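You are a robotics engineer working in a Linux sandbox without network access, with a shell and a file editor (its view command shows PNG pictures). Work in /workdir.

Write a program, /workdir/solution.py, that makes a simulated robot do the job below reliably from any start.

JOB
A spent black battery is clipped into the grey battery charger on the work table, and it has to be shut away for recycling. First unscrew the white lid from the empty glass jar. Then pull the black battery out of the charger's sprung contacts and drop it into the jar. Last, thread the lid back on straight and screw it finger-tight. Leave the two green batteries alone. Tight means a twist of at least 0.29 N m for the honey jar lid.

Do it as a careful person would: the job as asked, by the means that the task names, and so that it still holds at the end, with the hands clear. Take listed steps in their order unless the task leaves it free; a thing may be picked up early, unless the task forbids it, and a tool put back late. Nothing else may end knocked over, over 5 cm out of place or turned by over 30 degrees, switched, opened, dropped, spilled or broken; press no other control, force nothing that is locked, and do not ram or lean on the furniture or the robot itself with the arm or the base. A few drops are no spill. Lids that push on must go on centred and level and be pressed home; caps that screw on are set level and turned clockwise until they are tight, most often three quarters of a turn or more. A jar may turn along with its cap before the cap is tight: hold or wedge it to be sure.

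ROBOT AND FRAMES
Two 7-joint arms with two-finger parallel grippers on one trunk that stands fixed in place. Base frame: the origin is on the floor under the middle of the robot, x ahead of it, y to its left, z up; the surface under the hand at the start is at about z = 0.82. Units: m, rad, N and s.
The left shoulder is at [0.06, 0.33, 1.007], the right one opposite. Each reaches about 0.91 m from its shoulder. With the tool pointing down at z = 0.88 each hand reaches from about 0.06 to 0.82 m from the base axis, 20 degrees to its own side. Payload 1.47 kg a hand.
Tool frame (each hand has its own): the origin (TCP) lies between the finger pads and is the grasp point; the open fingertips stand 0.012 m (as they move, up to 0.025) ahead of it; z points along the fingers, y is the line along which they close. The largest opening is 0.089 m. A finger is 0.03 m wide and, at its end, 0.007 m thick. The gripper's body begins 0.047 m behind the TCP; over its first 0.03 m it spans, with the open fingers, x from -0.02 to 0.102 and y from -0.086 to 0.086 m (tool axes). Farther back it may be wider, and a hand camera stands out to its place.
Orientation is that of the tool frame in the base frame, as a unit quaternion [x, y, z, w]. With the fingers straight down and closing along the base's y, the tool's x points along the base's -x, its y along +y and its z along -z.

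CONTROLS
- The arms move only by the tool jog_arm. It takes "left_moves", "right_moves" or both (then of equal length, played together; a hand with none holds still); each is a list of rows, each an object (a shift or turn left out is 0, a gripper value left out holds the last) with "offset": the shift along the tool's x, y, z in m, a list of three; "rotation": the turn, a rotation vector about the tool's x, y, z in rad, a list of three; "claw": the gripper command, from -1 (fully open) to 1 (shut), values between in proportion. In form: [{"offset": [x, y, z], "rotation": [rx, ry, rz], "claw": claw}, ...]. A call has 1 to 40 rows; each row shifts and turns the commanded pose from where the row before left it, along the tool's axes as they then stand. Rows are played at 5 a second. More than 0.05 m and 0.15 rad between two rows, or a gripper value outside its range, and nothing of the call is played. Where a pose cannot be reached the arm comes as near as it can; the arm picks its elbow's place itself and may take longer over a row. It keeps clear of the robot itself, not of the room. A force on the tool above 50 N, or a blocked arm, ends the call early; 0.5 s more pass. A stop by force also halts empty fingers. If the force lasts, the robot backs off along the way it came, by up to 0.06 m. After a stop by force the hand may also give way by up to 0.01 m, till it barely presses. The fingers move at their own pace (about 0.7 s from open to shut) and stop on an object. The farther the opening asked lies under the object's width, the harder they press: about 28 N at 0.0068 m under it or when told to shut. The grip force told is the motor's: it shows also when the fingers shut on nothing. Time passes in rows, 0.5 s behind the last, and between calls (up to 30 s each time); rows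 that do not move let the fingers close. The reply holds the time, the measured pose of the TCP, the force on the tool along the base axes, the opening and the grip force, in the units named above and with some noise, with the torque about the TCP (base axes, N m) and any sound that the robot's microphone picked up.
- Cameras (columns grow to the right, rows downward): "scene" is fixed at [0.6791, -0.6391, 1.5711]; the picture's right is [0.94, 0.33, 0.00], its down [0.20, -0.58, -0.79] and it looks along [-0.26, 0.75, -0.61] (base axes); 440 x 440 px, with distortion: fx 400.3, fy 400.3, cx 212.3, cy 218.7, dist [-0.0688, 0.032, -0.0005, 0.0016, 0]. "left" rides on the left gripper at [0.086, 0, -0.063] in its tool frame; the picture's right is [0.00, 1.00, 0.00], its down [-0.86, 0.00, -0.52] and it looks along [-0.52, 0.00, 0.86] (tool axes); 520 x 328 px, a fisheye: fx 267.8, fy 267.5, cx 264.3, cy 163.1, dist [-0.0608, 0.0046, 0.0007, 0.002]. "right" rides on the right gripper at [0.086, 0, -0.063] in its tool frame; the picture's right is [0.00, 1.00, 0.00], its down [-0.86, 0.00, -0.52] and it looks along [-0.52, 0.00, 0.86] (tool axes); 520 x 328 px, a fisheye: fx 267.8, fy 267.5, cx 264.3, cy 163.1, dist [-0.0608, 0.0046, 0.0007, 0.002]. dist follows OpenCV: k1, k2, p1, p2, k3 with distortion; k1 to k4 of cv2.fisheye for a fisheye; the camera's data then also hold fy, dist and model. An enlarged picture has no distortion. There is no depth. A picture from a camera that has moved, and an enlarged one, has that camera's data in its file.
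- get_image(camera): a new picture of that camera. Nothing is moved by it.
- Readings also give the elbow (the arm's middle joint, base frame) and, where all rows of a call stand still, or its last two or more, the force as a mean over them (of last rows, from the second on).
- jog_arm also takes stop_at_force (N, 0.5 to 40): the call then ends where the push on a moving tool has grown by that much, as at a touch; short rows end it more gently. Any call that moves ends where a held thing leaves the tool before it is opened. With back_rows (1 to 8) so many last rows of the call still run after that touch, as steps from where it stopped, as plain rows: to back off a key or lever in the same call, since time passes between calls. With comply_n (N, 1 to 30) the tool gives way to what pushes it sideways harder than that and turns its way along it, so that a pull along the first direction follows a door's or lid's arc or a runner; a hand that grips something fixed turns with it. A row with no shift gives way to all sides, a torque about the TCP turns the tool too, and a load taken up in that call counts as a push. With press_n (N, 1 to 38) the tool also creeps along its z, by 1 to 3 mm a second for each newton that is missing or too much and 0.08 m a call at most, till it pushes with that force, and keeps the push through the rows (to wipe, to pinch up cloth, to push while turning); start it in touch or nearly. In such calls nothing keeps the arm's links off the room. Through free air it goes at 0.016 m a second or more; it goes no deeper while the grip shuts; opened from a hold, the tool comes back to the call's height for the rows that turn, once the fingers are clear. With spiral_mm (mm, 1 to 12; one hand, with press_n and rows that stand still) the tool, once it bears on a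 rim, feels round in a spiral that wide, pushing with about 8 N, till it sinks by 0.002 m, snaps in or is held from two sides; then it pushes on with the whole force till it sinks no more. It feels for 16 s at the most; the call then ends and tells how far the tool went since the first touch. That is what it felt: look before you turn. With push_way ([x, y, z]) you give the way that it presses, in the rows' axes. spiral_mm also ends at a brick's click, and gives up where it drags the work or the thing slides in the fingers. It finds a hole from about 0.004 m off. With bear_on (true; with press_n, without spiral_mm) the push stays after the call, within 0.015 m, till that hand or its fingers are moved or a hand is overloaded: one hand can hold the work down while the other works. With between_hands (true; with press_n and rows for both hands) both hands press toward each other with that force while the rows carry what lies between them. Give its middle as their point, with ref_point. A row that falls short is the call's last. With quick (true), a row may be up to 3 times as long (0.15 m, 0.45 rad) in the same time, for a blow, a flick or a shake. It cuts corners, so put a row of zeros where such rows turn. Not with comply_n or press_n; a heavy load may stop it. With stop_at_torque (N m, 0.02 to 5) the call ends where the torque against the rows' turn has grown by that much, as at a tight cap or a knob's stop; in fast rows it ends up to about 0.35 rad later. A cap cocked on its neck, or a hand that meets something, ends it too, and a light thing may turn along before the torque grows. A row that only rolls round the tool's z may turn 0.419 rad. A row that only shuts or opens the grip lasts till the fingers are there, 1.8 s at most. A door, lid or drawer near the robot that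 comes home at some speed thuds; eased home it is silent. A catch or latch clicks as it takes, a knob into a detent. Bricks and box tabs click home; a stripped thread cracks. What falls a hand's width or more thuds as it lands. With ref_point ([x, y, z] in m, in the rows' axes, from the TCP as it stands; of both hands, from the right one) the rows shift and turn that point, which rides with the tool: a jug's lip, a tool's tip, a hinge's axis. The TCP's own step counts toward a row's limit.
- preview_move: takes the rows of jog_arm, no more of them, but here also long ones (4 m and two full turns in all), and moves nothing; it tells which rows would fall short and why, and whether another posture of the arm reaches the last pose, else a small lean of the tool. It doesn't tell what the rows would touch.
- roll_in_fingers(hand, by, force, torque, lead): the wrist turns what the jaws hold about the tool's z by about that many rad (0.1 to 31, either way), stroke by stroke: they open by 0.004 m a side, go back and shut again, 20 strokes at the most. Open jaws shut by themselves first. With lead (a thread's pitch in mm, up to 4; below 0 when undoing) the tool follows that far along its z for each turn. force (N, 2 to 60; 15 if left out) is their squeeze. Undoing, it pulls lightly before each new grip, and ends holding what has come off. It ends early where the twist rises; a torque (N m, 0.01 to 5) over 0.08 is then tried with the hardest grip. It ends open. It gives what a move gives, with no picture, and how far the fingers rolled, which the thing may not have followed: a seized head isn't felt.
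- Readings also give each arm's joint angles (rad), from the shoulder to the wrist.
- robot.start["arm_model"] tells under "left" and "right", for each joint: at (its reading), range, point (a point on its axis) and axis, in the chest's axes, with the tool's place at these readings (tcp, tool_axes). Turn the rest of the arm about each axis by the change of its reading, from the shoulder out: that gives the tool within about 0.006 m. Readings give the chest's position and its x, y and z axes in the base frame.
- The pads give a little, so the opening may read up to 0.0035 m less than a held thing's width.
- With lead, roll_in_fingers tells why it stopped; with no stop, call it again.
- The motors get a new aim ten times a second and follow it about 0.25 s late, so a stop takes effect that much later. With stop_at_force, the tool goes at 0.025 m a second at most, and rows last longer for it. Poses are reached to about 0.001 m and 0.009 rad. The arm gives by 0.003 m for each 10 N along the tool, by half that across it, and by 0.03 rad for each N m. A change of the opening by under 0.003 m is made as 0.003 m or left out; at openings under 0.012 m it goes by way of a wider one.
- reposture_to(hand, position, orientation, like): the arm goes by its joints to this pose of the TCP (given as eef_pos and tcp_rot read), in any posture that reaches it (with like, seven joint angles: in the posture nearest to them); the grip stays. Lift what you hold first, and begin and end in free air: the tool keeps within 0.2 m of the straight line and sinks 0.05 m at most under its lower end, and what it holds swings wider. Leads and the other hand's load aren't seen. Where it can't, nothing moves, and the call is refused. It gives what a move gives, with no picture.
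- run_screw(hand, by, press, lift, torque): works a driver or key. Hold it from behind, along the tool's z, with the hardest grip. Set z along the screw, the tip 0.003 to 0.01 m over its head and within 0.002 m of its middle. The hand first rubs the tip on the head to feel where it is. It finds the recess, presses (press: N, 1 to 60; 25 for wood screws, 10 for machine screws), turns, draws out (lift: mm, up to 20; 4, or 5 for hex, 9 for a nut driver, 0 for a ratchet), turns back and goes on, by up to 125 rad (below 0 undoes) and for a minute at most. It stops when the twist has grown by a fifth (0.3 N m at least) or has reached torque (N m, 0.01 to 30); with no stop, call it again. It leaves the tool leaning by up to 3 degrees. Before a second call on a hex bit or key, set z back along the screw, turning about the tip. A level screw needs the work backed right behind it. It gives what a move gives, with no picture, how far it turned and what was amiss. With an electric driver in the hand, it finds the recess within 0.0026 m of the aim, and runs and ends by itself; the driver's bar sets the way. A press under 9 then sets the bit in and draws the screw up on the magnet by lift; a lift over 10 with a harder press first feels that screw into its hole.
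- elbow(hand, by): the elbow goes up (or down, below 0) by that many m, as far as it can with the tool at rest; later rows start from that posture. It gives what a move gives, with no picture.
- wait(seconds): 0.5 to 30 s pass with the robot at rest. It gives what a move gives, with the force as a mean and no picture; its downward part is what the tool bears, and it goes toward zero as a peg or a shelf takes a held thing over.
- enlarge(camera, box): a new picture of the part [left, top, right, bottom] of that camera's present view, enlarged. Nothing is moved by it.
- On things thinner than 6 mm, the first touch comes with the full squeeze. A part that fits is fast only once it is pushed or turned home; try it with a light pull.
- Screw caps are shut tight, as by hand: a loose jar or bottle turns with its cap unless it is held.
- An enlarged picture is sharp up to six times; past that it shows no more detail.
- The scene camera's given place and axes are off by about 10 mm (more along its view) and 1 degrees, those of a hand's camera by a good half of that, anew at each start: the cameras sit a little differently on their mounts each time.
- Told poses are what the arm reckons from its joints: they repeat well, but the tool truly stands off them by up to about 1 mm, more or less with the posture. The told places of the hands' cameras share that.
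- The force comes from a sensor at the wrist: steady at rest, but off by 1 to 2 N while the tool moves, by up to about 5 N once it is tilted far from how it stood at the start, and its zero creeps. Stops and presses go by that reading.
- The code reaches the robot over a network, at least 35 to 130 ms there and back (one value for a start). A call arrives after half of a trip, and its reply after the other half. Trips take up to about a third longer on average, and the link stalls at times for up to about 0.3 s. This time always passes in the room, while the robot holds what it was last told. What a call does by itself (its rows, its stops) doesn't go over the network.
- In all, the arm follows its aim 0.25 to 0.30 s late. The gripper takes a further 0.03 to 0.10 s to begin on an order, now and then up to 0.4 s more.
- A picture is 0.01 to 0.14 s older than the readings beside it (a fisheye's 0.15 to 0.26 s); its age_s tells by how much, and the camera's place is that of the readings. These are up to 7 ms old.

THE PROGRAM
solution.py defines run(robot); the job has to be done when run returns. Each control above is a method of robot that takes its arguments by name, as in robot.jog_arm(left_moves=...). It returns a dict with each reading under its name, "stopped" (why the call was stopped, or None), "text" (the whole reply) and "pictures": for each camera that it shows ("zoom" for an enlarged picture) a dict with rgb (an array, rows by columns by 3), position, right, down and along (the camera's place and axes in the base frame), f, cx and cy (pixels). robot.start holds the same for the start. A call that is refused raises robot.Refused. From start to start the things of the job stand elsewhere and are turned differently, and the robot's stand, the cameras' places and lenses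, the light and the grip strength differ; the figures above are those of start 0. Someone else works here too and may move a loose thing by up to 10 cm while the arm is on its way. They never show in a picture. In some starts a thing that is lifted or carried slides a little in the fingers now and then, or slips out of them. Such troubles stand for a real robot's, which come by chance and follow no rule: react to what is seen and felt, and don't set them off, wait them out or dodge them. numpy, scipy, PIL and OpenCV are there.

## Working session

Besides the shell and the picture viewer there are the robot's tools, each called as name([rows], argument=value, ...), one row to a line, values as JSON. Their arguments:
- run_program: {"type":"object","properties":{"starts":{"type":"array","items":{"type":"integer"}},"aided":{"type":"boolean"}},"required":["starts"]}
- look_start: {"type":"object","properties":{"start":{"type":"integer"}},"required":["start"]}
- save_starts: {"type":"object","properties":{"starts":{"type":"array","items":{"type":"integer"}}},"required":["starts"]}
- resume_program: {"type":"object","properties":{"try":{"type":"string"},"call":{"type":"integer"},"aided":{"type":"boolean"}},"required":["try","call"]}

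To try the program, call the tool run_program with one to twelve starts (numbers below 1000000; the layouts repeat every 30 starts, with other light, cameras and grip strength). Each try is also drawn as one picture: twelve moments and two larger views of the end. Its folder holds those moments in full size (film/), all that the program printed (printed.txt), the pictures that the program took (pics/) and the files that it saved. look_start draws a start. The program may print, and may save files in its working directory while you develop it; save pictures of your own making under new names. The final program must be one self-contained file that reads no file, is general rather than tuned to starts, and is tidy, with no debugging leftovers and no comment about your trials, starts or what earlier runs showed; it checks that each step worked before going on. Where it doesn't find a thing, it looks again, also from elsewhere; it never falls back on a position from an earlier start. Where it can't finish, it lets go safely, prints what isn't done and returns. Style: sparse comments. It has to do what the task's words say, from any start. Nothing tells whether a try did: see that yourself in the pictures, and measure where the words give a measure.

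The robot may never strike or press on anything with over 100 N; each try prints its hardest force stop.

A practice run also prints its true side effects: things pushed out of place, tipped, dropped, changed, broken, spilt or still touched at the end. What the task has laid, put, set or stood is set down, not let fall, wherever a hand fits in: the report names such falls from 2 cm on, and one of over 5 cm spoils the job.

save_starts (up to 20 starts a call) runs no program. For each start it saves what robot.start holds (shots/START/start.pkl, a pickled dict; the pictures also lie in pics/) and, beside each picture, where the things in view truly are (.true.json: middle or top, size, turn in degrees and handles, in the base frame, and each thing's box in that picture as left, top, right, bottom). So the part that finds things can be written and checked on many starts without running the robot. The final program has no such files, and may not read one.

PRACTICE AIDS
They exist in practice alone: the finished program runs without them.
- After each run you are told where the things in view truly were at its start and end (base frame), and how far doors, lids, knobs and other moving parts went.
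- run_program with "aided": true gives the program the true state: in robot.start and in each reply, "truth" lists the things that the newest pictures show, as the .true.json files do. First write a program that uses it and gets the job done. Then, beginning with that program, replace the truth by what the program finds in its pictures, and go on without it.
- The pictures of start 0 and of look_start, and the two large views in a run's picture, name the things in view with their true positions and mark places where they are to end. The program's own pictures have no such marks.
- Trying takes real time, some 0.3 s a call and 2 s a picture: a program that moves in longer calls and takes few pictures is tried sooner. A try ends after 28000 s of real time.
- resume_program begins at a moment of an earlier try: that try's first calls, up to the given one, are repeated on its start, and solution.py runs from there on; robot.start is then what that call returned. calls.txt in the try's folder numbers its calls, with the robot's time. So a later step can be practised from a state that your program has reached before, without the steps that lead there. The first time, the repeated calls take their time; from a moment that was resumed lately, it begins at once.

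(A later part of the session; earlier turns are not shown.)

View /workdir/dev/m_scene.png

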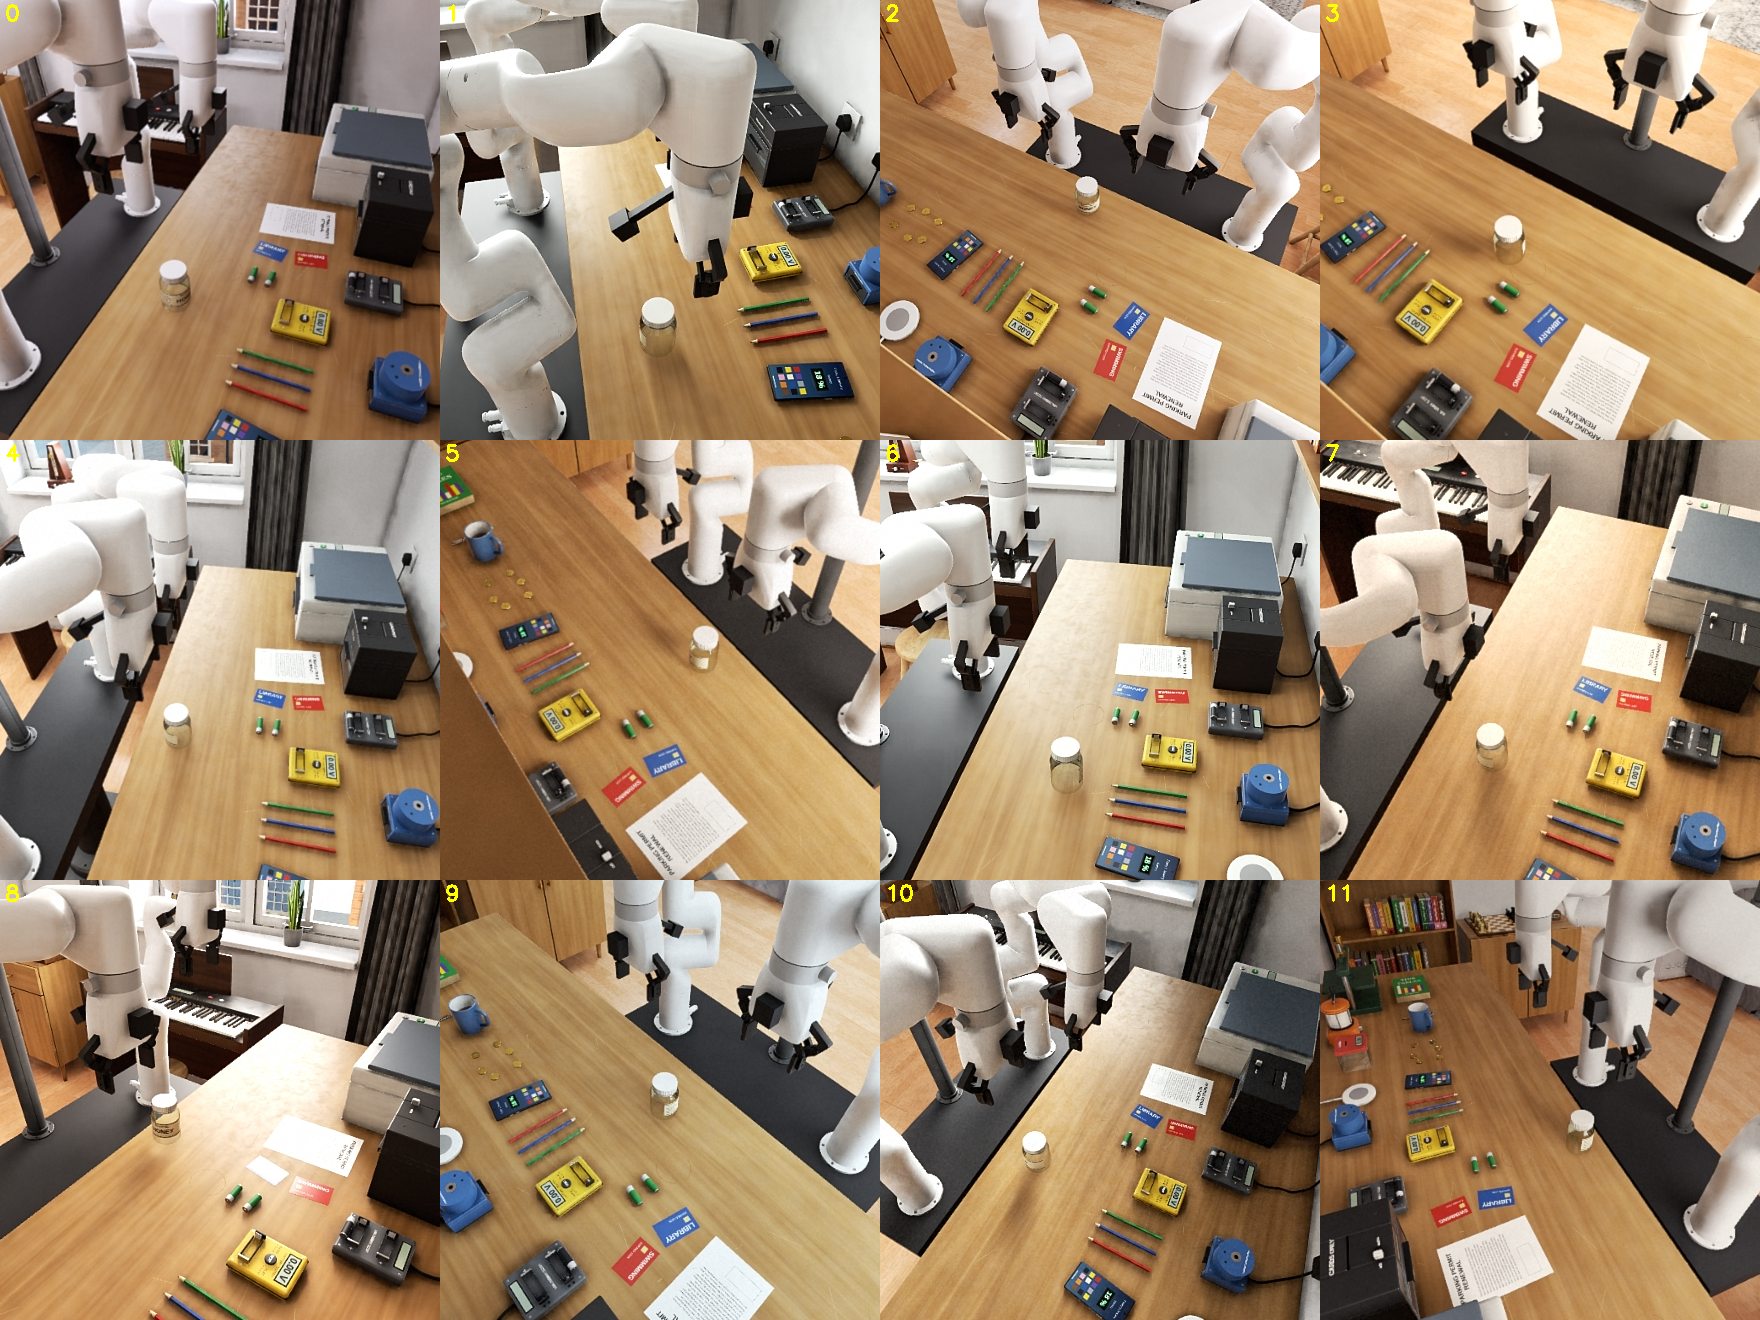

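View /workdir/dev/m_left.png

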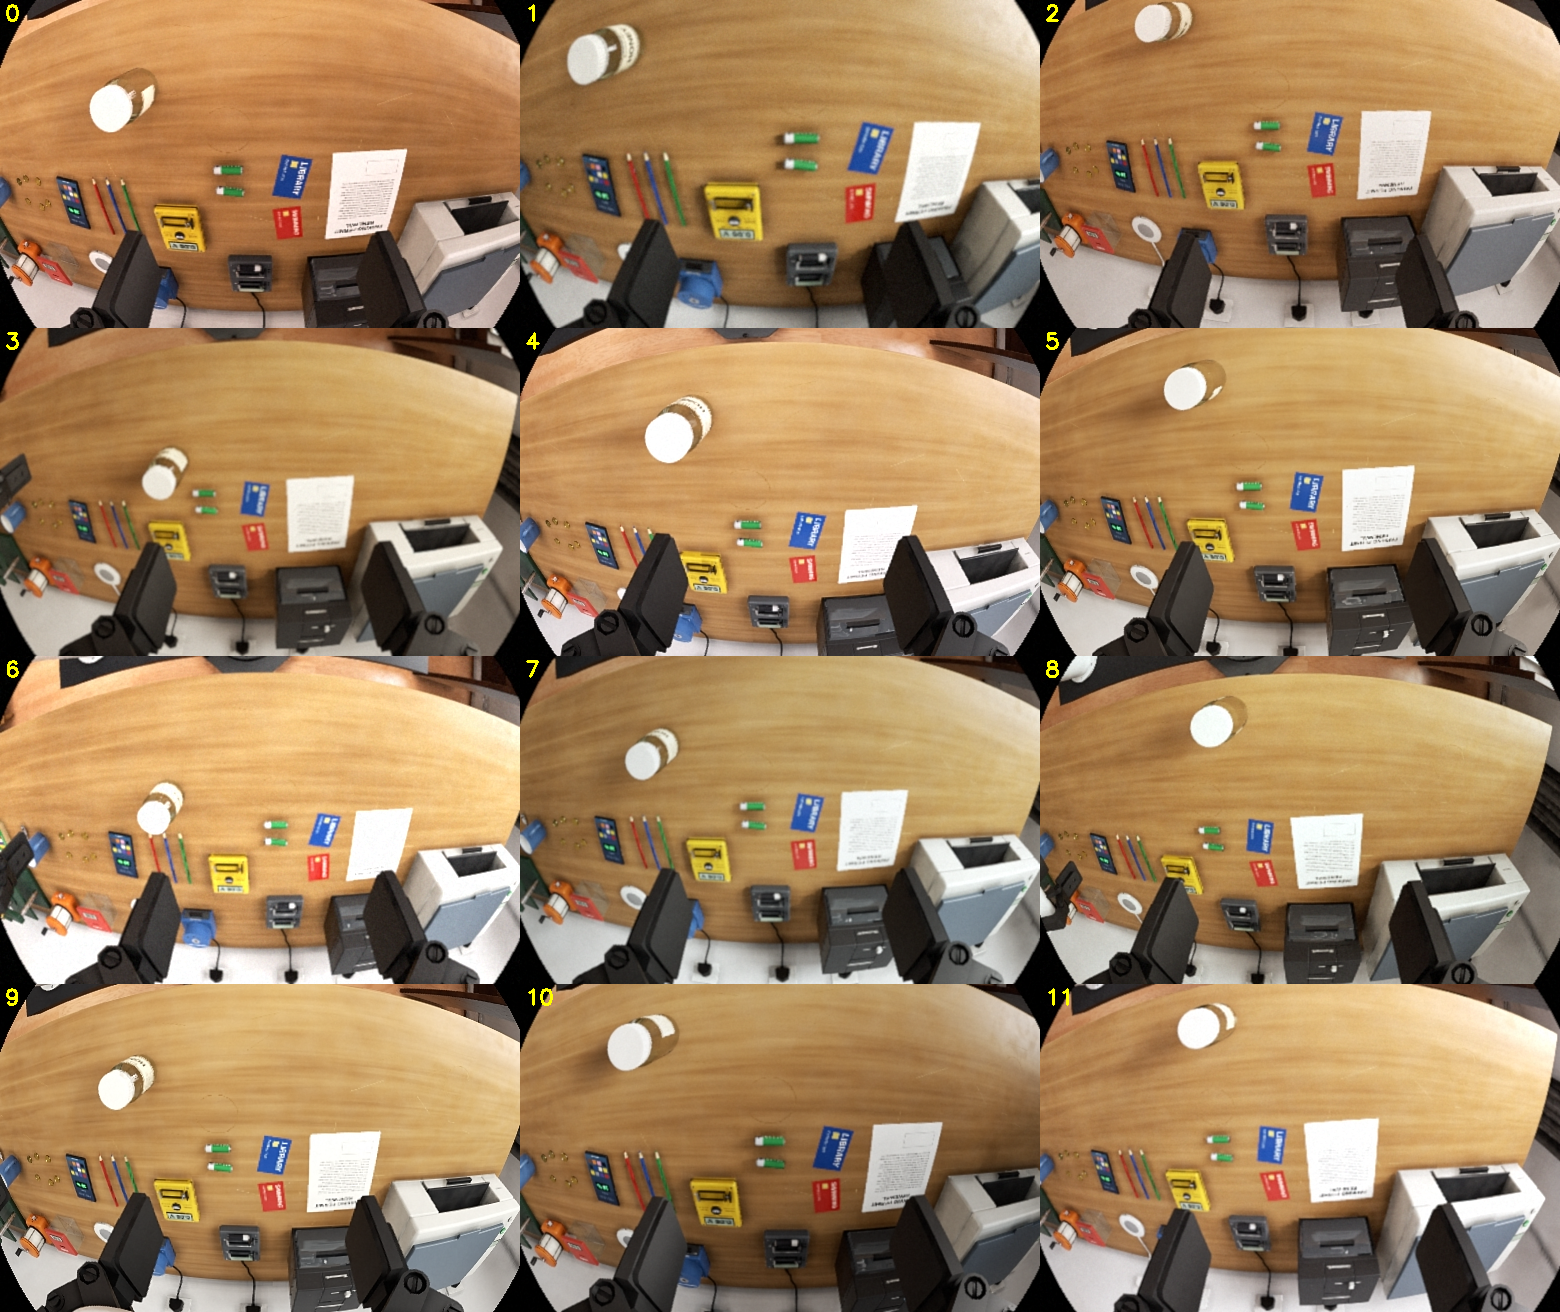

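```bash
cd /workdir; cat > dev/lib.py <<'E'
import numpy as np, cv2, pickle
from scipy.spatial.transform import Rotation as Rot

def unit(v):
    v=np.asarray(v,float); return v/np.linalg.norm(v)
def frame(z,x):
    z=unit(z); x=np.asarray(x,float); x=unit(x-z*(x@z)); return np.column_stack([x,np.cross(z,x),z])
def rv(v): return Rot.from_rotvec(v).as_matrix()
DOWN=frame([0,0,-1],[-1,0,0])
class Bot:
    def __init__(s,robot):
        s.r=robot; s.last=robot.start; s.n=0
    def pose(s,h):
        return np.array(s.last[h+'_eef_pos']), Rot.from_quat(s.last[h+'_tcp_rot']).as_matrix()
    def rows(s,h,p1,R1,step=0.04,turn=0.12,claw=None,start=None):
        p0,R0=start or s.pose(h)
        p1=p0 if p1 is None else np.asarray(p1,float); R1=R0 if R1 is None else R1
        w=Rot.from_matrix(R0.T@R1).as_rotvec()
        n=int(max(1,np.ceil(np.linalg.norm(p1-p0)/step),np.ceil(np.linalg.norm(w)/turn)))
        out=[]
        for i in range(n):
            R=R0@rv(w*i/n)
            row={'offset':(R.T@(p1-p0)/n).tolist(),'rotation':(w/n).tolist()}
            if claw is not None: row['claw']=claw
            out.append(row)
        return out
    def call(s,name,**k):
        r=getattr(s.r,name)(**k)
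        if 'left_eef_pos' in r: s.last=r
        return r
    def jog(s,h,rows,**k):
        for i in range(0,len(rows),40):
            r=s.call('jog_arm',**{h+'_moves':rows[i:i+40]},**k)
            if r['stopped']: print('STOPPED',r['stopped']); break
        return r
    def move(s,h,p,R=None,step=0.04,turn=0.12,claw=None,**k):
        r=s.jog(h,s.rows(h,p,R,step,turn,claw),**k)
        q,Q=s.pose(h)
        print('move',h,np.round(q,4),'err',None if p is None else np.round((q-p)*1000,1),None if R is None else round(np.degrees(Rot.from_matrix(Q.T@R).magnitude()),2),'F',r[h+'_contact_force'],'T',r[h+'_wrist_torque'],'q',r[h+'_joint angles'])
        return r
    def claw(s,h,c,n=1):
        r=s.call('jog_arm',**{h+'_moves':[{'claw':c}]*n})
        print('claw',h,c,r[h+'_finger_gap'],r[h+'_grasp_force'],'F',r[h+'_contact_force'],'T',r[h+'_wrist_torque'])
        return r
    def pic(s,c):
        return s.r.get_image(camera=c)['pictures'][c]
    def zoom(s,c,box):
        return s.r.enlarge(camera=c,box=[int(b) for b in box])['pictures']['zoom']
def project(cam,P):
    P=np.atleast_2d(P)-cam['position']
    X=np.stack([P@cam['right'],P@cam['down'],P@cam['along']],-1)
    d=cam.get('dist'); m=cam.get('model')
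    if m=='fisheye':
        r=np.hypot(X[...,0],X[...,1])+1e-12; t=np.arctan2(r,X[...,2])
        td=t*(1+d[0]*t**2+d[1]*t**4+d[2]*t**6+d[3]*t**8)
        x,y=X[...,0]*td/r,X[...,1]*td/r
    else:
        x,y=X[...,0]/X[...,2],X[...,1]/X[...,2]
        if d is not None:
            r2=x*x+y*y; k=1+d[0]*r2+d[1]*r2**2+d[4]*r2**3
            x,y=x*k+2*d[2]*x*y+d[3]*(r2+2*x*x),y*k+d[2]*(r2+2*y*y)+2*d[3]*x*y
    return np.stack([cam['f']*x+cam['cx'],cam.get('fy',cam['f'])*y+cam['cy']],-1)
def truth(r,name):
    for t in r['truth']:
        if t['name']==name: return t
E
cat > dev/e1.py <<'E'
def run(robot):
    b=Bot(robot)
    print(robot.start.keys()); print(robot.start['truth'])
    bat=np.array([0.765,0.08,0.853]); jar=np.array([0.378,-0.088,0.82])
    sc=robot.start['pictures']['scene']
    u=project(sc,bat)[0]; z=b.zoom('scene',[u[0]-45,u[1]-45,u[0]+45,u[1]+45])
    print({k:(v if k!='rgb' else v.shape) for k,v in z.items()})
    u=project(sc,jar+[0,0,0.05])[0]; b.zoom('scene',[u[0]-40,u[1]-40,u[0]+40,u[1]+40])
    b.zoom('scene',[50,50,200,200])
    R=DOWN@rv([0,0.0,0])
    r=b.move('left',[0.70,0.10,1.0],DOWN)
    print(r['text']); print(r.keys(), r['pictures'].keys())
    b.pic('left')
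    R=rv([0,-0.45,0])@DOWN
    r=b.move('left',bat-R[:,2]*0.08,R)
    c=b.pic('left')
    u=project(c,bat)[0]; b.zoom('left',[u[0]-100,u[1]-80,u[0]+100,u[1]+80])
    b.pic('scene')
    u=project(sc,bat+[0,0,0.08])[0]; z=b.zoom('scene',[u[0]-90,u[1]-90,u[0]+90,u[1]+90])
    R=rv([0,0.45,0])@DOWN
    r=b.move('left',bat+[-0.12,0,0.14],DOWN)
    r=b.move('left',bat+[-0.12,0,0.06],DOWN)
    c=b.pic('left')
    u=project(c,bat)[0]; b.zoom('left',[u[0]-100,u[1]-80,u[0]+100,min(327,u[1]+80)])
    b.move('right',jar+[0,0,0.2],DOWN)
    b.pic('right')
E
cat > dev/mk.sh <<'E'
#!/bin/bash
cat /workdir/dev/lib.py /workdir/dev/$1.py > /workdir/solution.py
E
chmod +x dev/mk.sh; dev/mk.sh e1
```

```text
(no output)
```

run_program(starts=[0], aided=true)

```text
start 0: the program crashed; ended at 5 s after 10 calls; force stops 0; side effects: none; picture: runs/003_start0/film.png
truly, at the start (base frame, m): honey jar middle [0.378, -0.088, 0.874], turned 74.0 degrees; alkaline battery middle [0.765, 0.08, 0.853], turned 90.0 degrees; honey jar lid middle [0.378, -0.088, 0.924], turned 74.0 degrees; rechargeable battery middle [0.529, 0.05, 0.827], turned -91.0 degrees; expired library card middle [0.55, 0.16, 0.82], turned -100.0 degrees; rechargeable battery middle [0.574, 0.05, 0.827], turned -98.0 degrees; test bay sprung contact middle [0.635, -0.036, 0.851], slid to -0.0 (shut 0.0, open 0.005); expired pool card middle [0.66, 0.16, 0.82], turned -82.0 degrees
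truly, at the end (base frame, m): honey jar middle [0.378, -0.088, 0.874], turned 74.0 degrees; alkaline battery middle [0.765, 0.08, 0.853], turned 90.0 degrees; front charging bay sprung contact middle [0.785, 0.105, 0.853], slid to -0.0 (shut 0.0, open 0.005); battery charger middle [0.82, 0.08, 0.839], turned -90.0 degrees; back charging bay sprung contact middle [0.84, 0.105, 0.853], slid to -0.0 (shut 0.0, open 0.005); expired pool card middle [0.66, 0.16, 0.82], turned -82.0 degrees; test bay sprung contact middle [0.635, -0.036, 0.851], slid to -0.0 (shut 0.0, open 0.005); battery tester test button middle [0.675, -0.06, 0.847], slid to -0.0 (shut 0.0, open 0.003); battery tester middle [0.67, -0.06, 0.838], turned -90.0 degrees; rechargeable battery middle [0.574, 0.05, 0.827], turned -98.0 degrees; expired library card middle [0.55, 0.16, 0.82], turned -100.0 degrees; rechargeable battery middle [0.529, 0.05, 0.827], turned -91.0 degrees; card shredder middle [0.84, 0.3, 0.912], turned -90.0 degrees; shredder bin middle [0.832, 0.3, 0.869], slid to 0.0 (shut 0.0, open 0.1); battery charger cord middle [0.98, 0.098, 0.846]; card shredder power switch middle [0.79, 0.326, 1.012], slid to 0.0 (shut 0.0, open 0.012)
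truly, parts that move: test bay sprung contact slides from 0 (shut) to 5 (open) mm: -0 at the start, -0 to -0 on the way, -0 at the end; front charging bay sprung contact slides from 0 (shut) to 5 (open) mm: -0 at the start, -0 to -0 on the way, -0 at the end; back charging bay sprung contact slides from 0 (shut) to 5 (open) mm: -0 at the start, -0 to -0 on the way, -0 at the end; battery tester test button slides from 0 (shut) to 3 (open) mm: -0 at the start, -0 to -0 on the way, -0 at the end; card shredder power switch slides from 0 (shut) to 12 (open) mm: 0 at the start, 0 to 0 on the way, 0 at the end; shredder bin slides from 0 (shut) to 100 (open) mm: 0 at the start, 0 to 0 on the way, 0 at the end
age_s': 0.064, 'rgb': (440, 440, 3)}
move left [0.6989 0.1007 0.9987] err [-1.1  0.7 -1.3] 0.28 F [0.0, 0.4, -0.5] T [-0.04, -0.01, 0.01] q [0.401, 1.038, -0.29, 0.37, 0.251, 1.747, -2.85]
time: 3.0
left_eef_pos: [0.6989, 0.1007, 0.9987]
left_tcp_rot: [0.002, 1.0, 0.001, -0.001]
left_contact_force: [0.0, 0.4, -0.5]
left_wrist_torque: [-0.04, -0.01, 0.01]
left_finger_gap: 0.0889
left_grasp_force: 0.0
left_joint angles: [0.401, 1.038, -0.29, 0.37, 0.251, 1.747, -2.85]
left_elbow: [0.322, 0.2351, 1.1121]
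right_eef_pos: [0.3492, -0.1787, 1.2322]
right_tcp_rot: [0.0, 1.0, 0.0, 0.0]
right_contact_force: [-0.3, 0.1, 0.0]
right_wrist_torque: [-0.01, -0.04, 0.0]
right_finger_gap: 0.0889
right_grasp_force: 0.0
right_joint angles: [1.136, -0.407, -0.429, 1.606, -0.175, 1.904, -2.459]
right_elbow: [0.0502, -0.405, 1.295]
left joints allow a turn about the tool's z of: [0.175, -5.76]
chest position: [-0.0001, 0.0001, 1.007]
chest axes: [[1.0, 0.0, -0.0001], [0.0, 1.0, -0.0001], [0.0001, 0.0001, 1.0]]
dict_keys(['stopped', 'text', 'time', 'left_eef_pos', 'left_tcp_rot', 'left_contact_force', 'left_wrist_torque', 'left_finger_gap', 'left_grasp_force', 'left_joint angles', 'left_elbow', 'right_eef_pos', 'right_tcp_rot', 'right_contact_force', 'right_wrist_torque', 'right_finger_gap', 'right_grasp_force', 'right_joint angles', 'right_elbow', "left joints allow a turn about the tool's z of", 'chest position', 'chest axes', 'truth', 'pictures']) dict_keys([])
move left [0.7316 0.0798 0.9261] err [ 1.4 -0.2  1.1] 0.37 F [-0.5, -0.1, -0.1] T [0.02, -0.08, 0.0] q [0.667, 0.637, -0.358, 1.47, 0.045, 0.651, -2.747]
Traceback (most recent call last):
  File "solution.py", line 84, in run
    u=project(sc,bat+[0,0,0.08])[0]; z=b.zoom('scene',[u[0]-90,u[1]-90,u[0]+90,u[1]+90])
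                                       ~~~~~~^^^^^^^^^^^^^^^^^^^^^^^^^^^^^^^^^^^^^^^^^^^
  File "solution.py", line 48, in zoom
    return s.r.enlarge(camera=c,box=[int(b) for b in box])['pictures']['zoom']
           ~~~~~~~~~~~^^^^^^^^^^^^^^^^^^^^^^^^^^^^^^^^^^^^
Refused: 443 is not a number from 0 to 440
```

```bash
cd /workdir; ls runs/003_start0 runs/003_start0/*/; cat runs/003_start0/calls.txt; head -c 1500 runs/003_start0/printed.txt; cat runs/003_start0/pics/001*.json
```

```text
runs/003_start0:
calls.txt
film
film.png
pics
printed.txt
solution.py

runs/003_start0/film/:
00_0s.png
01_0s.png
02_0s.png
03_5s.png
04_5s.png
05_5s.png
06_5s.png
07_5s.png
08_5s.png
09_5s.png
10_5s.png
11_5s.png

runs/003_start0/pics/:
000_left.json
000_left.png
000_right.json
000_right.png
000_scene.json
000_scene.png
001_zoom.json
001_zoom.png
002_zoom.json
002_zoom.png
003_zoom.json
003_zoom.png
005_left.json
005_left.png
007_left.json
007_left.png
008_zoom.json
008_zoom.png
009_scene.json
009_scene.png
1 0.1 s enlarge
2 0.1 s enlarge
3 0.2 s enlarge
4 3.0 s jog_arm
5 3.0 s get_image
6 4.7 s jog_arm
7 4.8 s get_image
8 4.8 s enlarge
9 4.9 s get_image
dict_keys(['stopped', 'text', 'time', 'left_eef_pos', 'left_tcp_rot', 'left_contact_force', 'left_wrist_torque', 'left_finger_gap', 'left_grasp_force', 'left_joint angles', 'left_elbow', 'right_eef_pos', 'right_tcp_rot', 'right_contact_force', 'right_wrist_torque', 'right_finger_gap', 'right_grasp_force', 'right_joint angles', 'right_elbow', 'chest position', 'chest axes', 'truth', 'pictures', 'arm_model'])
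[{'name': 'honey jar', 'centre': [0.378, -0.088, 0.874], 'size': [0.07, 0.07, 0.108], 'yaw': 74.0, 'tilt': 0, 'foot_top_z': [0.82, 0.928]}, {'name': 'alkaline battery', 'centre': [0.765, 0.08, 0.853], 'size': [0.05, 0.014, 0.015], 'yaw': 90.0, 'tilt': 0, 'foot_top_z': [0.846, 0.86]}, {'name': 'honey jar lid', 'centre': [0.378, -0.088, 0.924], 'size': [0.06, 0.059, 0.015], 'yaw': 74.0, 'tilt': 0, 'foot_top_z': [0.916, 0.931]}, {'name': 'rechargeable battery', 'centre': [0.529, 0.05, 0.827], 'size': [0.05, 0.014, 0.015], 'yaw': -91.0, 'tilt': 9, 'foot_top_z': [0.819, 0.835]}, {'name': 'expired library card', 'centre': [0.55, 0.16, 0.82], 'size': [0.054, 0.086, 0.001], 'yaw': -100.0, 'tilt': 0, 'foot_top_z': [0.82, 0.821]}, {'name': 'rechargeable battery', 'centre': [0.574, 0.05, 0.827], 'size': [0.05, 0.014, 0.015], 'yaw': -98.0, 'tilt': 9, 'foot_top_z': [0.819, 0.835]}, {'name': 'test bay sprung contact', 'centre': [0.635, -0.036, 0.851], 'moves': 'slides', 'axis': [0.0, 1.0, 0.0], 'now': -0.0, 'shut_open': [0.0, 0.005]}, {'name': 'expired pool card', 'centre': [0.66, 0.16,{"position": [0.6791, -0.6391, 1.5711], "right": [0.9429, 0.3331, 0.0], "down": [0.204, -0.5774, -0.7906], "along": [-0.2633, 0.7454, -0.6124], "f": 1903.6, "cx": -418.1, "cy": -119.3, "age_s": 0.064}
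```

View /workdir/runs/003_start0/film.png

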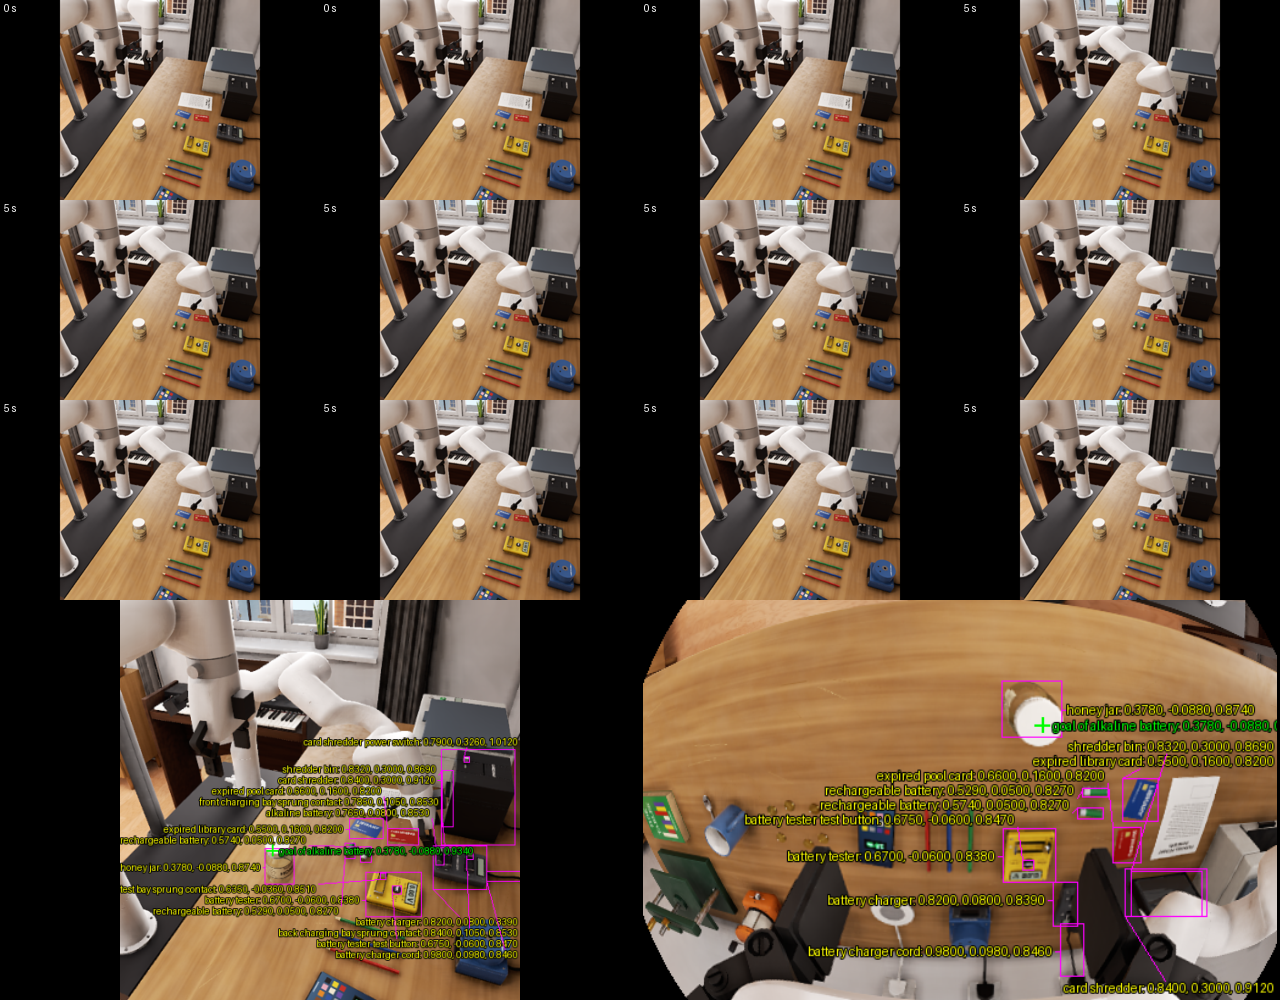

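```bash
cd /workdir; cat > dev/cat.py <<'E'
import sys, cv2, numpy as np
# usage: cat.py out cols height files...
out,cols,H=sys.argv[1],int(sys.argv[2]),int(sys.argv[3])
ims=[]
for f in sys.argv[4:]:
    im=cv2.imread(f); s=H/im.shape[0]; im=cv2.resize(im,None,fx=s,fy=s,interpolation=cv2.INTER_CUBIC if s>1 else cv2.INTER_AREA)
    im=im[:H]
    cv2.putText(im,'/'.join(x for x in f.replace('.png','').split('/') if x not in('runs','pics','dev')),(3,14),0,0.45,(0,255,255),1)
    ims.append(im)
rows=[np.hstack(ims[i:i+cols]) for i in range(0,len(ims),cols)]
W=max(r.shape[1] for r in rows)
cv2.imwrite(out,np.vstack([np.pad(r,((0,0),(0,W-r.shape[1]),(0,0))) for r in rows]))
E
P=runs/003_start0/pics; python3 dev/cat.py dev/v.png 3 500 $P/001_zoom.png $P/002_zoom.png $P/003_zoom.png $P/007_left.png $P/008_zoom.png; cat $P/008_zoom.json; python3 -c "
import cv2
for f in ['001','002','003','008']: print(cv2.imread('$P/'+f+'_zoom.png').shape)"
```

```text
{"position": [0.6275, 0.0788, 0.9469], "right": [-0.0057, 1.0, 0.003], "down": [0.5451, 0.0006, 0.8384], "along": [0.8384, 0.0064, -0.5451], "f": 627.7, "cx": 260.6, "cy": 276.9, "age_s": 0.204}(440, 440, 3)
(440, 440, 3)
(440, 440, 3)
(520, 520, 3)
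```

View /workdir/dev/v.png

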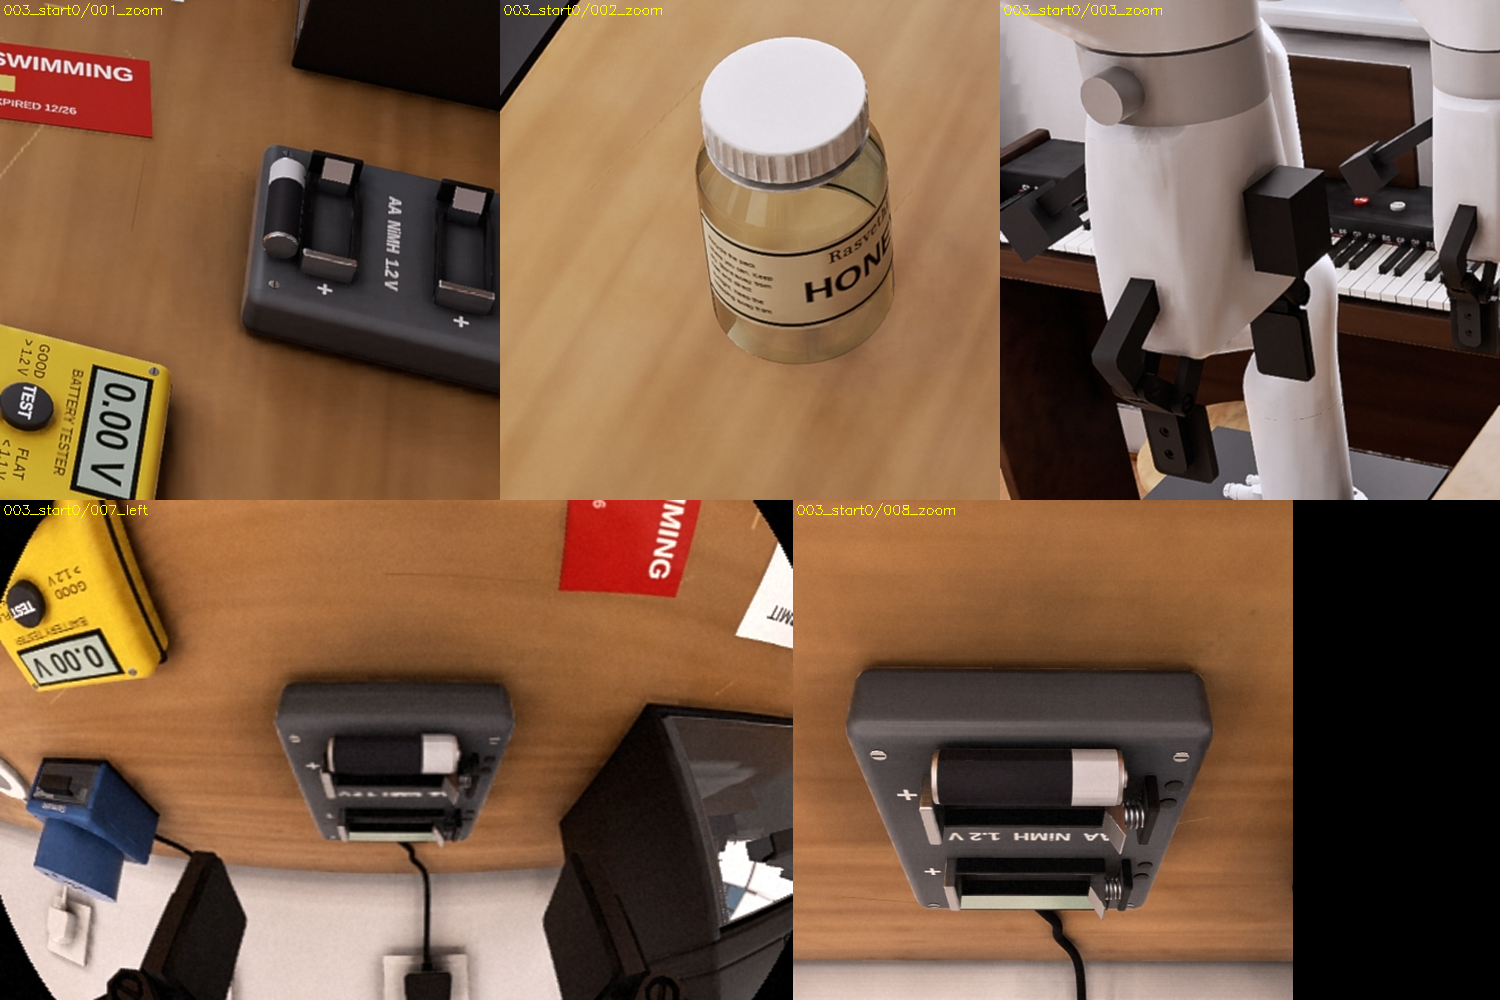

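```bash
cd /workdir; python3 - <<'E'
import re
s=open('dev/lib.py').read()
s=s.replace("""        return s.r.enlarge(camera=c,box=[int(b) for b in box])['pictures']['zoom']""","""        H,W=s.r.start['pictures'][c]['rgb'].shape[:2] if c in s.r.start.get('pictures',{}) else ((440,440) if c=='scene' else (328,520))
        box=np.clip(box,0,[W,H,W,H])
        return s.r.enlarge(camera=c,box=[int(b) for b in box])['pictures']['zoom']
    def zat(s,c,P,half,cam=None):
        cam=cam or s.pic(c); u=project(cam,P)[0]
        return s.zoom(c,[u[0]-half,u[1]-half,u[0]+half,u[1]+half])""")
open('dev/lib.py','w').write(s)
E
cat > dev/e2.py <<'E'
def run(robot):
    b=Bot(robot)
    bat=np.array([0.765,0.08,0.853]); jar=np.array([0.378,-0.088,0.82])
    sc=robot.start['pictures']['scene']
    out={}
    P=np.array([0.42,-0.2,1.08]); v=unit(P-sc['position'])
    z=unit(np.array([0,0,-1])-v*(-v[2])); y=v; R=np.column_stack([np.cross(y,z),y,z])
    b.move('right',P,R)
    out['side']=(b.zat('scene',P-z*0.11,100,sc),b.pose('right'))
    b.move('right',P,R@rv([0,0,-np.pi/2]),claw=-0.35)
    b.claw('right',-0.35,3)
    out['front']=(b.zat('scene',P-z*0.11,100,sc),b.pose('right'))
    b.claw('right',0.685,3)
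    out['front2']=(b.zat('scene',P-z*0.11,100,sc),b.pose('right'))
    for c in [-1,-0.8,-0.5,0,0.5,0.7,0.9,1,-1]: b.claw('right',c)
    b.move('right',[0.3,-0.3,1.15],DOWN)
    R0=DOWN@rv([0,0,-np.pi/2])
    R=rv([0,-0.45,0])@R0
    b.move('left',[0.55,0.08,1.08],R0)
    r=b.move('left',bat-R[:,2]*0.12,R)
    c=b.pic('left'); out['b1']=(b.zat('left',bat,70,c),b.pose('left'))
    r=b.move('left',bat-R[:,2]*0.06,R)
    c=b.pic('left'); out['b2']=(b.zat('left',bat,90,c),b.pose('left'))
    b.move('left',bat+[-0.12,0,0.12],R)
    R=rv([0,0.0,0])@DOWN
    b.move('left',bat+[-0.08,0,0.09],R)
    c=b.pic('left'); out['b3']=(b.zat('left',bat,70,c),b.pose('left'))
    b.move('left',[0.5,0.2,1.1],DOWN)
    b.move('right',jar+[0,0,0.2],DOWN)
    c=b.pic('right'); out['j']=(b.zat('right',jar+[0,0,0.1],90,c),b.pose('right'))
    pickle.dump(out,open('e2.pkl','wb'))
E
dev/mk.sh e2
```

```text
(no output)
```

run_program(starts=[0], aided=true)

```text
start 0: the program ran to its end; ended at 37 s after 32 calls; force stops 0; side effects: none; picture: runs/004_start0/film.png
truly, at the start (base frame, m): honey jar middle [0.378, -0.088, 0.874], turned 74.0 degrees; alkaline battery middle [0.765, 0.08, 0.853], turned 90.0 degrees; honey jar lid middle [0.378, -0.088, 0.924], turned 74.0 degrees; rechargeable battery middle [0.529, 0.05, 0.827], turned -91.0 degrees; expired library card middle [0.55, 0.16, 0.82], turned -100.0 degrees; rechargeable battery middle [0.574, 0.05, 0.827], turned -98.0 degrees; test bay sprung contact middle [0.635, -0.036, 0.851], slid to -0.0 (shut 0.0, open 0.005); expired pool card middle [0.66, 0.16, 0.82], turned -82.0 degrees
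truly, at the end (base frame, m): honey jar middle [0.378, -0.088, 0.874], turned 74.0 degrees; alkaline battery middle [0.765, 0.08, 0.853], turned 90.0 degrees; honey jar lid middle [0.378, -0.088, 0.924], turned 74.0 degrees; rechargeable battery middle [0.529, 0.05, 0.827], turned -91.0 degrees; expired library card middle [0.55, 0.16, 0.82], turned -100.0 degrees; rechargeable battery middle [0.574, 0.05, 0.827], turned -98.0 degrees; test bay sprung contact middle [0.635, -0.036, 0.851], slid to -0.0 (shut 0.0, open 0.005); permit form middle [0.6, 0.31, 0.82], its own corners [[0.49, 0.377, 0.82], [0.5, 0.229, 0.82], [0.71, 0.244, 0.82], [0.699, 0.391, 0.82]], 100% lying open; expired pool card middle [0.66, 0.16, 0.82], turned -82.0 degrees; card shredder power switch middle [0.79, 0.326, 1.012], slid to 0.0 (shut 0.0, open 0.012); coloured pencil middle [0.633, -0.17, 0.824], turned 179.0 degrees; battery tester test button middle [0.675, -0.06, 0.847], slid to -0.0 (shut 0.0, open 0.003); coloured pencil middle [0.633, -0.21, 0.824], turned 179.0 degrees; battery tester middle [0.67, -0.06, 0.838], turned -90.0 degrees; coloured pencil middle [0.633, -0.25, 0.824], turned 178.0 degrees; front charging bay sprung contact middle [0.785, 0.105, 0.853], slid to -0.0 (shut 0.0, open 0.005)
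truly, parts that move: test bay sprung contact slides from 0 (shut) to 5 (open) mm: -0 at the start, -0 to -0 on the way, -0 at the end; battery tester test button slides from 0 (shut) to 3 (open) mm: -0 at the start, -0 to -0 on the way, -0 at the end; front charging bay sprung contact slides from 0 (shut) to 5 (open) mm: -0 at the start, -0 to -0 on the way, -0 at the end; card shredder power switch slides from 0 (shut) to 12 (open) mm: 0 at the start, 0 to 0 on the way, 0 at the end; back charging bay sprung contact slides from 0 (shut) to 5 (open) mm: -0 at the start, -0 to -0 on the way, -0 at the end; shredder bin slides from 0 (shut) to 100 (open) mm: 0 at the start, 0 to 0 on the way, 0 at the end
move right [ 0.4197 -0.1999  1.0799] err [-0.3  0.1 -0.1] 0.37 F [-0.4, 0.3, -0.2] T [-0.04, -0.06, 0.03] q [1.161, -0.309, -0.312, 2.15, -0.812, 1.602, -2.695]
move right [ 0.4202 -0.2     1.0792] err [ 0.2  0.  -0.8] 42.05 F [-0.3, 0.2, -0.1] T [-0.03, -0.04, 0.02] q [2.677, -1.292, -0.899, 2.039, -1.449, 2.686, -3.063]
claw right -0.35 0.0601 0.0 F [0.0, 0.3, -0.3] T [-0.06, -0.02, 0.0]
claw right 0.685 0.014 0.1 F [-0.2, 0.0, -0.1] T [-0.01, -0.03, 0.02]
claw right -1 0.0889 0.1 F [-0.5, 0.2, -0.2] T [-0.05, -0.06, 0.03]
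claw right -0.8 0.08 0.1 F [-0.3, 0.0, -0.2] T [-0.02, -0.05, 0.03]
claw right -0.5 0.0667 0.0 F [-0.2, 0.2, -0.2] T [-0.03, -0.03, 0.01]
claw right 0 0.0449 0.1 F [-0.1, 0.2, -0.1] T [-0.02, -0.02, 0.01]
claw right 0.5 0.0218 0.1 F [-0.2, 0.4, -0.3] T [-0.07, -0.04, 0.0]
claw right 0.7 0.0129 0.1 F [-0.3, 0.1, -0.2] T [-0.03, -0.04, 0.03]
claw right 0.9 0.0039 0.1 F [-0.2, 0.1, -0.3] T [-0.04, -0.04, 0.02]
claw right 1 0.0 22.5 F [-0.1, 0.2, -0.2] T [-0.04, -0.02, 0.01]
claw right -1 0.0889 0.1 F [0.0, 0.2, -0.3] T [-0.05, -0.02, 0.0]
move right [ 0.299  -0.2997  1.1501] err [-1.   0.3  0.1] 0.43 F [0.2, 0.0, -0.1] T [-0.01, 0.04, 0.0] q [2.039, -1.361, -0.475, 2.005, -0.688, 2.349, -1.728]
move left [0.55   0.0802 1.0795] err [ 0.   0.2 -0.5] 0.3 F [-0.2, 0.0, 0.2] T [0.01, -0.04, 0.0] q [0.757, 0.274, -0.354, 1.389, 0.098, 1.494, -1.157]
move left [0.7124 0.0809 0.9601] err [-0.4  0.9 -1. ] 0.52 F [-0.5, 0.3, -0.8] T [-0.04, -0.13, -0.01] q [0.728, 0.545, -0.408, 1.52, 0.042, 0.702, -1.185]
move left [0.7389 0.0785 0.9081] err [-0.  -1.5  1.1] 0.37 F [-0.3, 0.0, 0.1] T [0.0, -0.05, 0.0] q [0.661, 0.682, -0.361, 1.454, 0.082, 0.614, -1.204]
move left [0.6451 0.0804 0.9731] err [0.1 0.4 0.1] 0.26 F [-0.4, 0.0, 0.0] T [-0.01, -0.06, 0.0] q [0.888, 0.319, -0.49, 1.815, -0.066, 0.628, -1.075]
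move left [0.6846 0.0808 0.9432] err [-0.4  0.8  0.2] 0.26 F [-0.1, 0.2, -0.6] T [-0.04, -0.01, 0.01] q [0.408, 0.801, -0.056, 0.942, 0.04, 1.401, -2.779]
move left [0.5019 0.1987 1.1003] err [ 1.9 -1.3  0.3] 0.38 F [0.0, 0.2, -0.1] T [-0.02, 0.0, 0.0] q [0.41, -0.051, -0.117, 1.714, -0.005, 1.482, -2.847]
move right [ 0.3782 -0.0875  1.0199] err [ 0.2  0.5 -0.1] 0.32 F [0.2, 0.5, -0.2] T [-0.08, 0.01, 0.0] q [2.45, -1.292, -1.0, 2.051, -1.028, 1.911, -1.6]
```

```bash
cd /workdir; cat > dev/a2.py <<'E'
import sys; sys.path.insert(0,'dev')
from lib import *
o=pickle.load(open('runs/004_start0/e2.pkl','rb'))
for k in ['side','front','front2']:
    c,(p,R)=o[k]; im=cv2.resize(c['rgb'][:,:,::-1],None,fx=2,fy=2,interpolation=cv2.INTER_CUBIC)
    ax=0 if k=='side' else 1
    for a in np.arange(-0.12,0.121,0.02):
        P=np.array([p+R[:,ax]*a+R[:,2]*z for z in (0.04,-0.26)]); u=project(c,P)*2+0.5
        cv2.line(im,tuple(u[0].astype(int)),tuple(u[1].astype(int)),(0,0,255) if abs(a)<1e-6 else (0,200,0),1)
    for z in np.arange(-0.26,0.041,0.02):
        P=np.array([p+R[:,ax]*a+R[:,2]*z for a in (-0.12,0.12)]); u=project(c,P)*2+0.5
        cv2.line(im,tuple(u[0].astype(int)),tuple(u[1].astype(int)),(0,0,255) if abs(z)<1e-6 else (0,200,0),1)
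    cv2.imwrite(f'dev/{k}.png',im)
for k in ['b1','b2','b3','j']: cv2.imwrite(f'dev/{k}.png',o[k][0]['rgb'][:,:,::-1])
E
python3 dev/a2.py; python3 dev/cat.py dev/v.png 2 880 dev/side.png dev/front.png;  python3 dev/cat.py dev/v2.png 2 700 dev/b1.png dev/b2.png dev/b3.png dev/j.png
```

```text
(no output)
```

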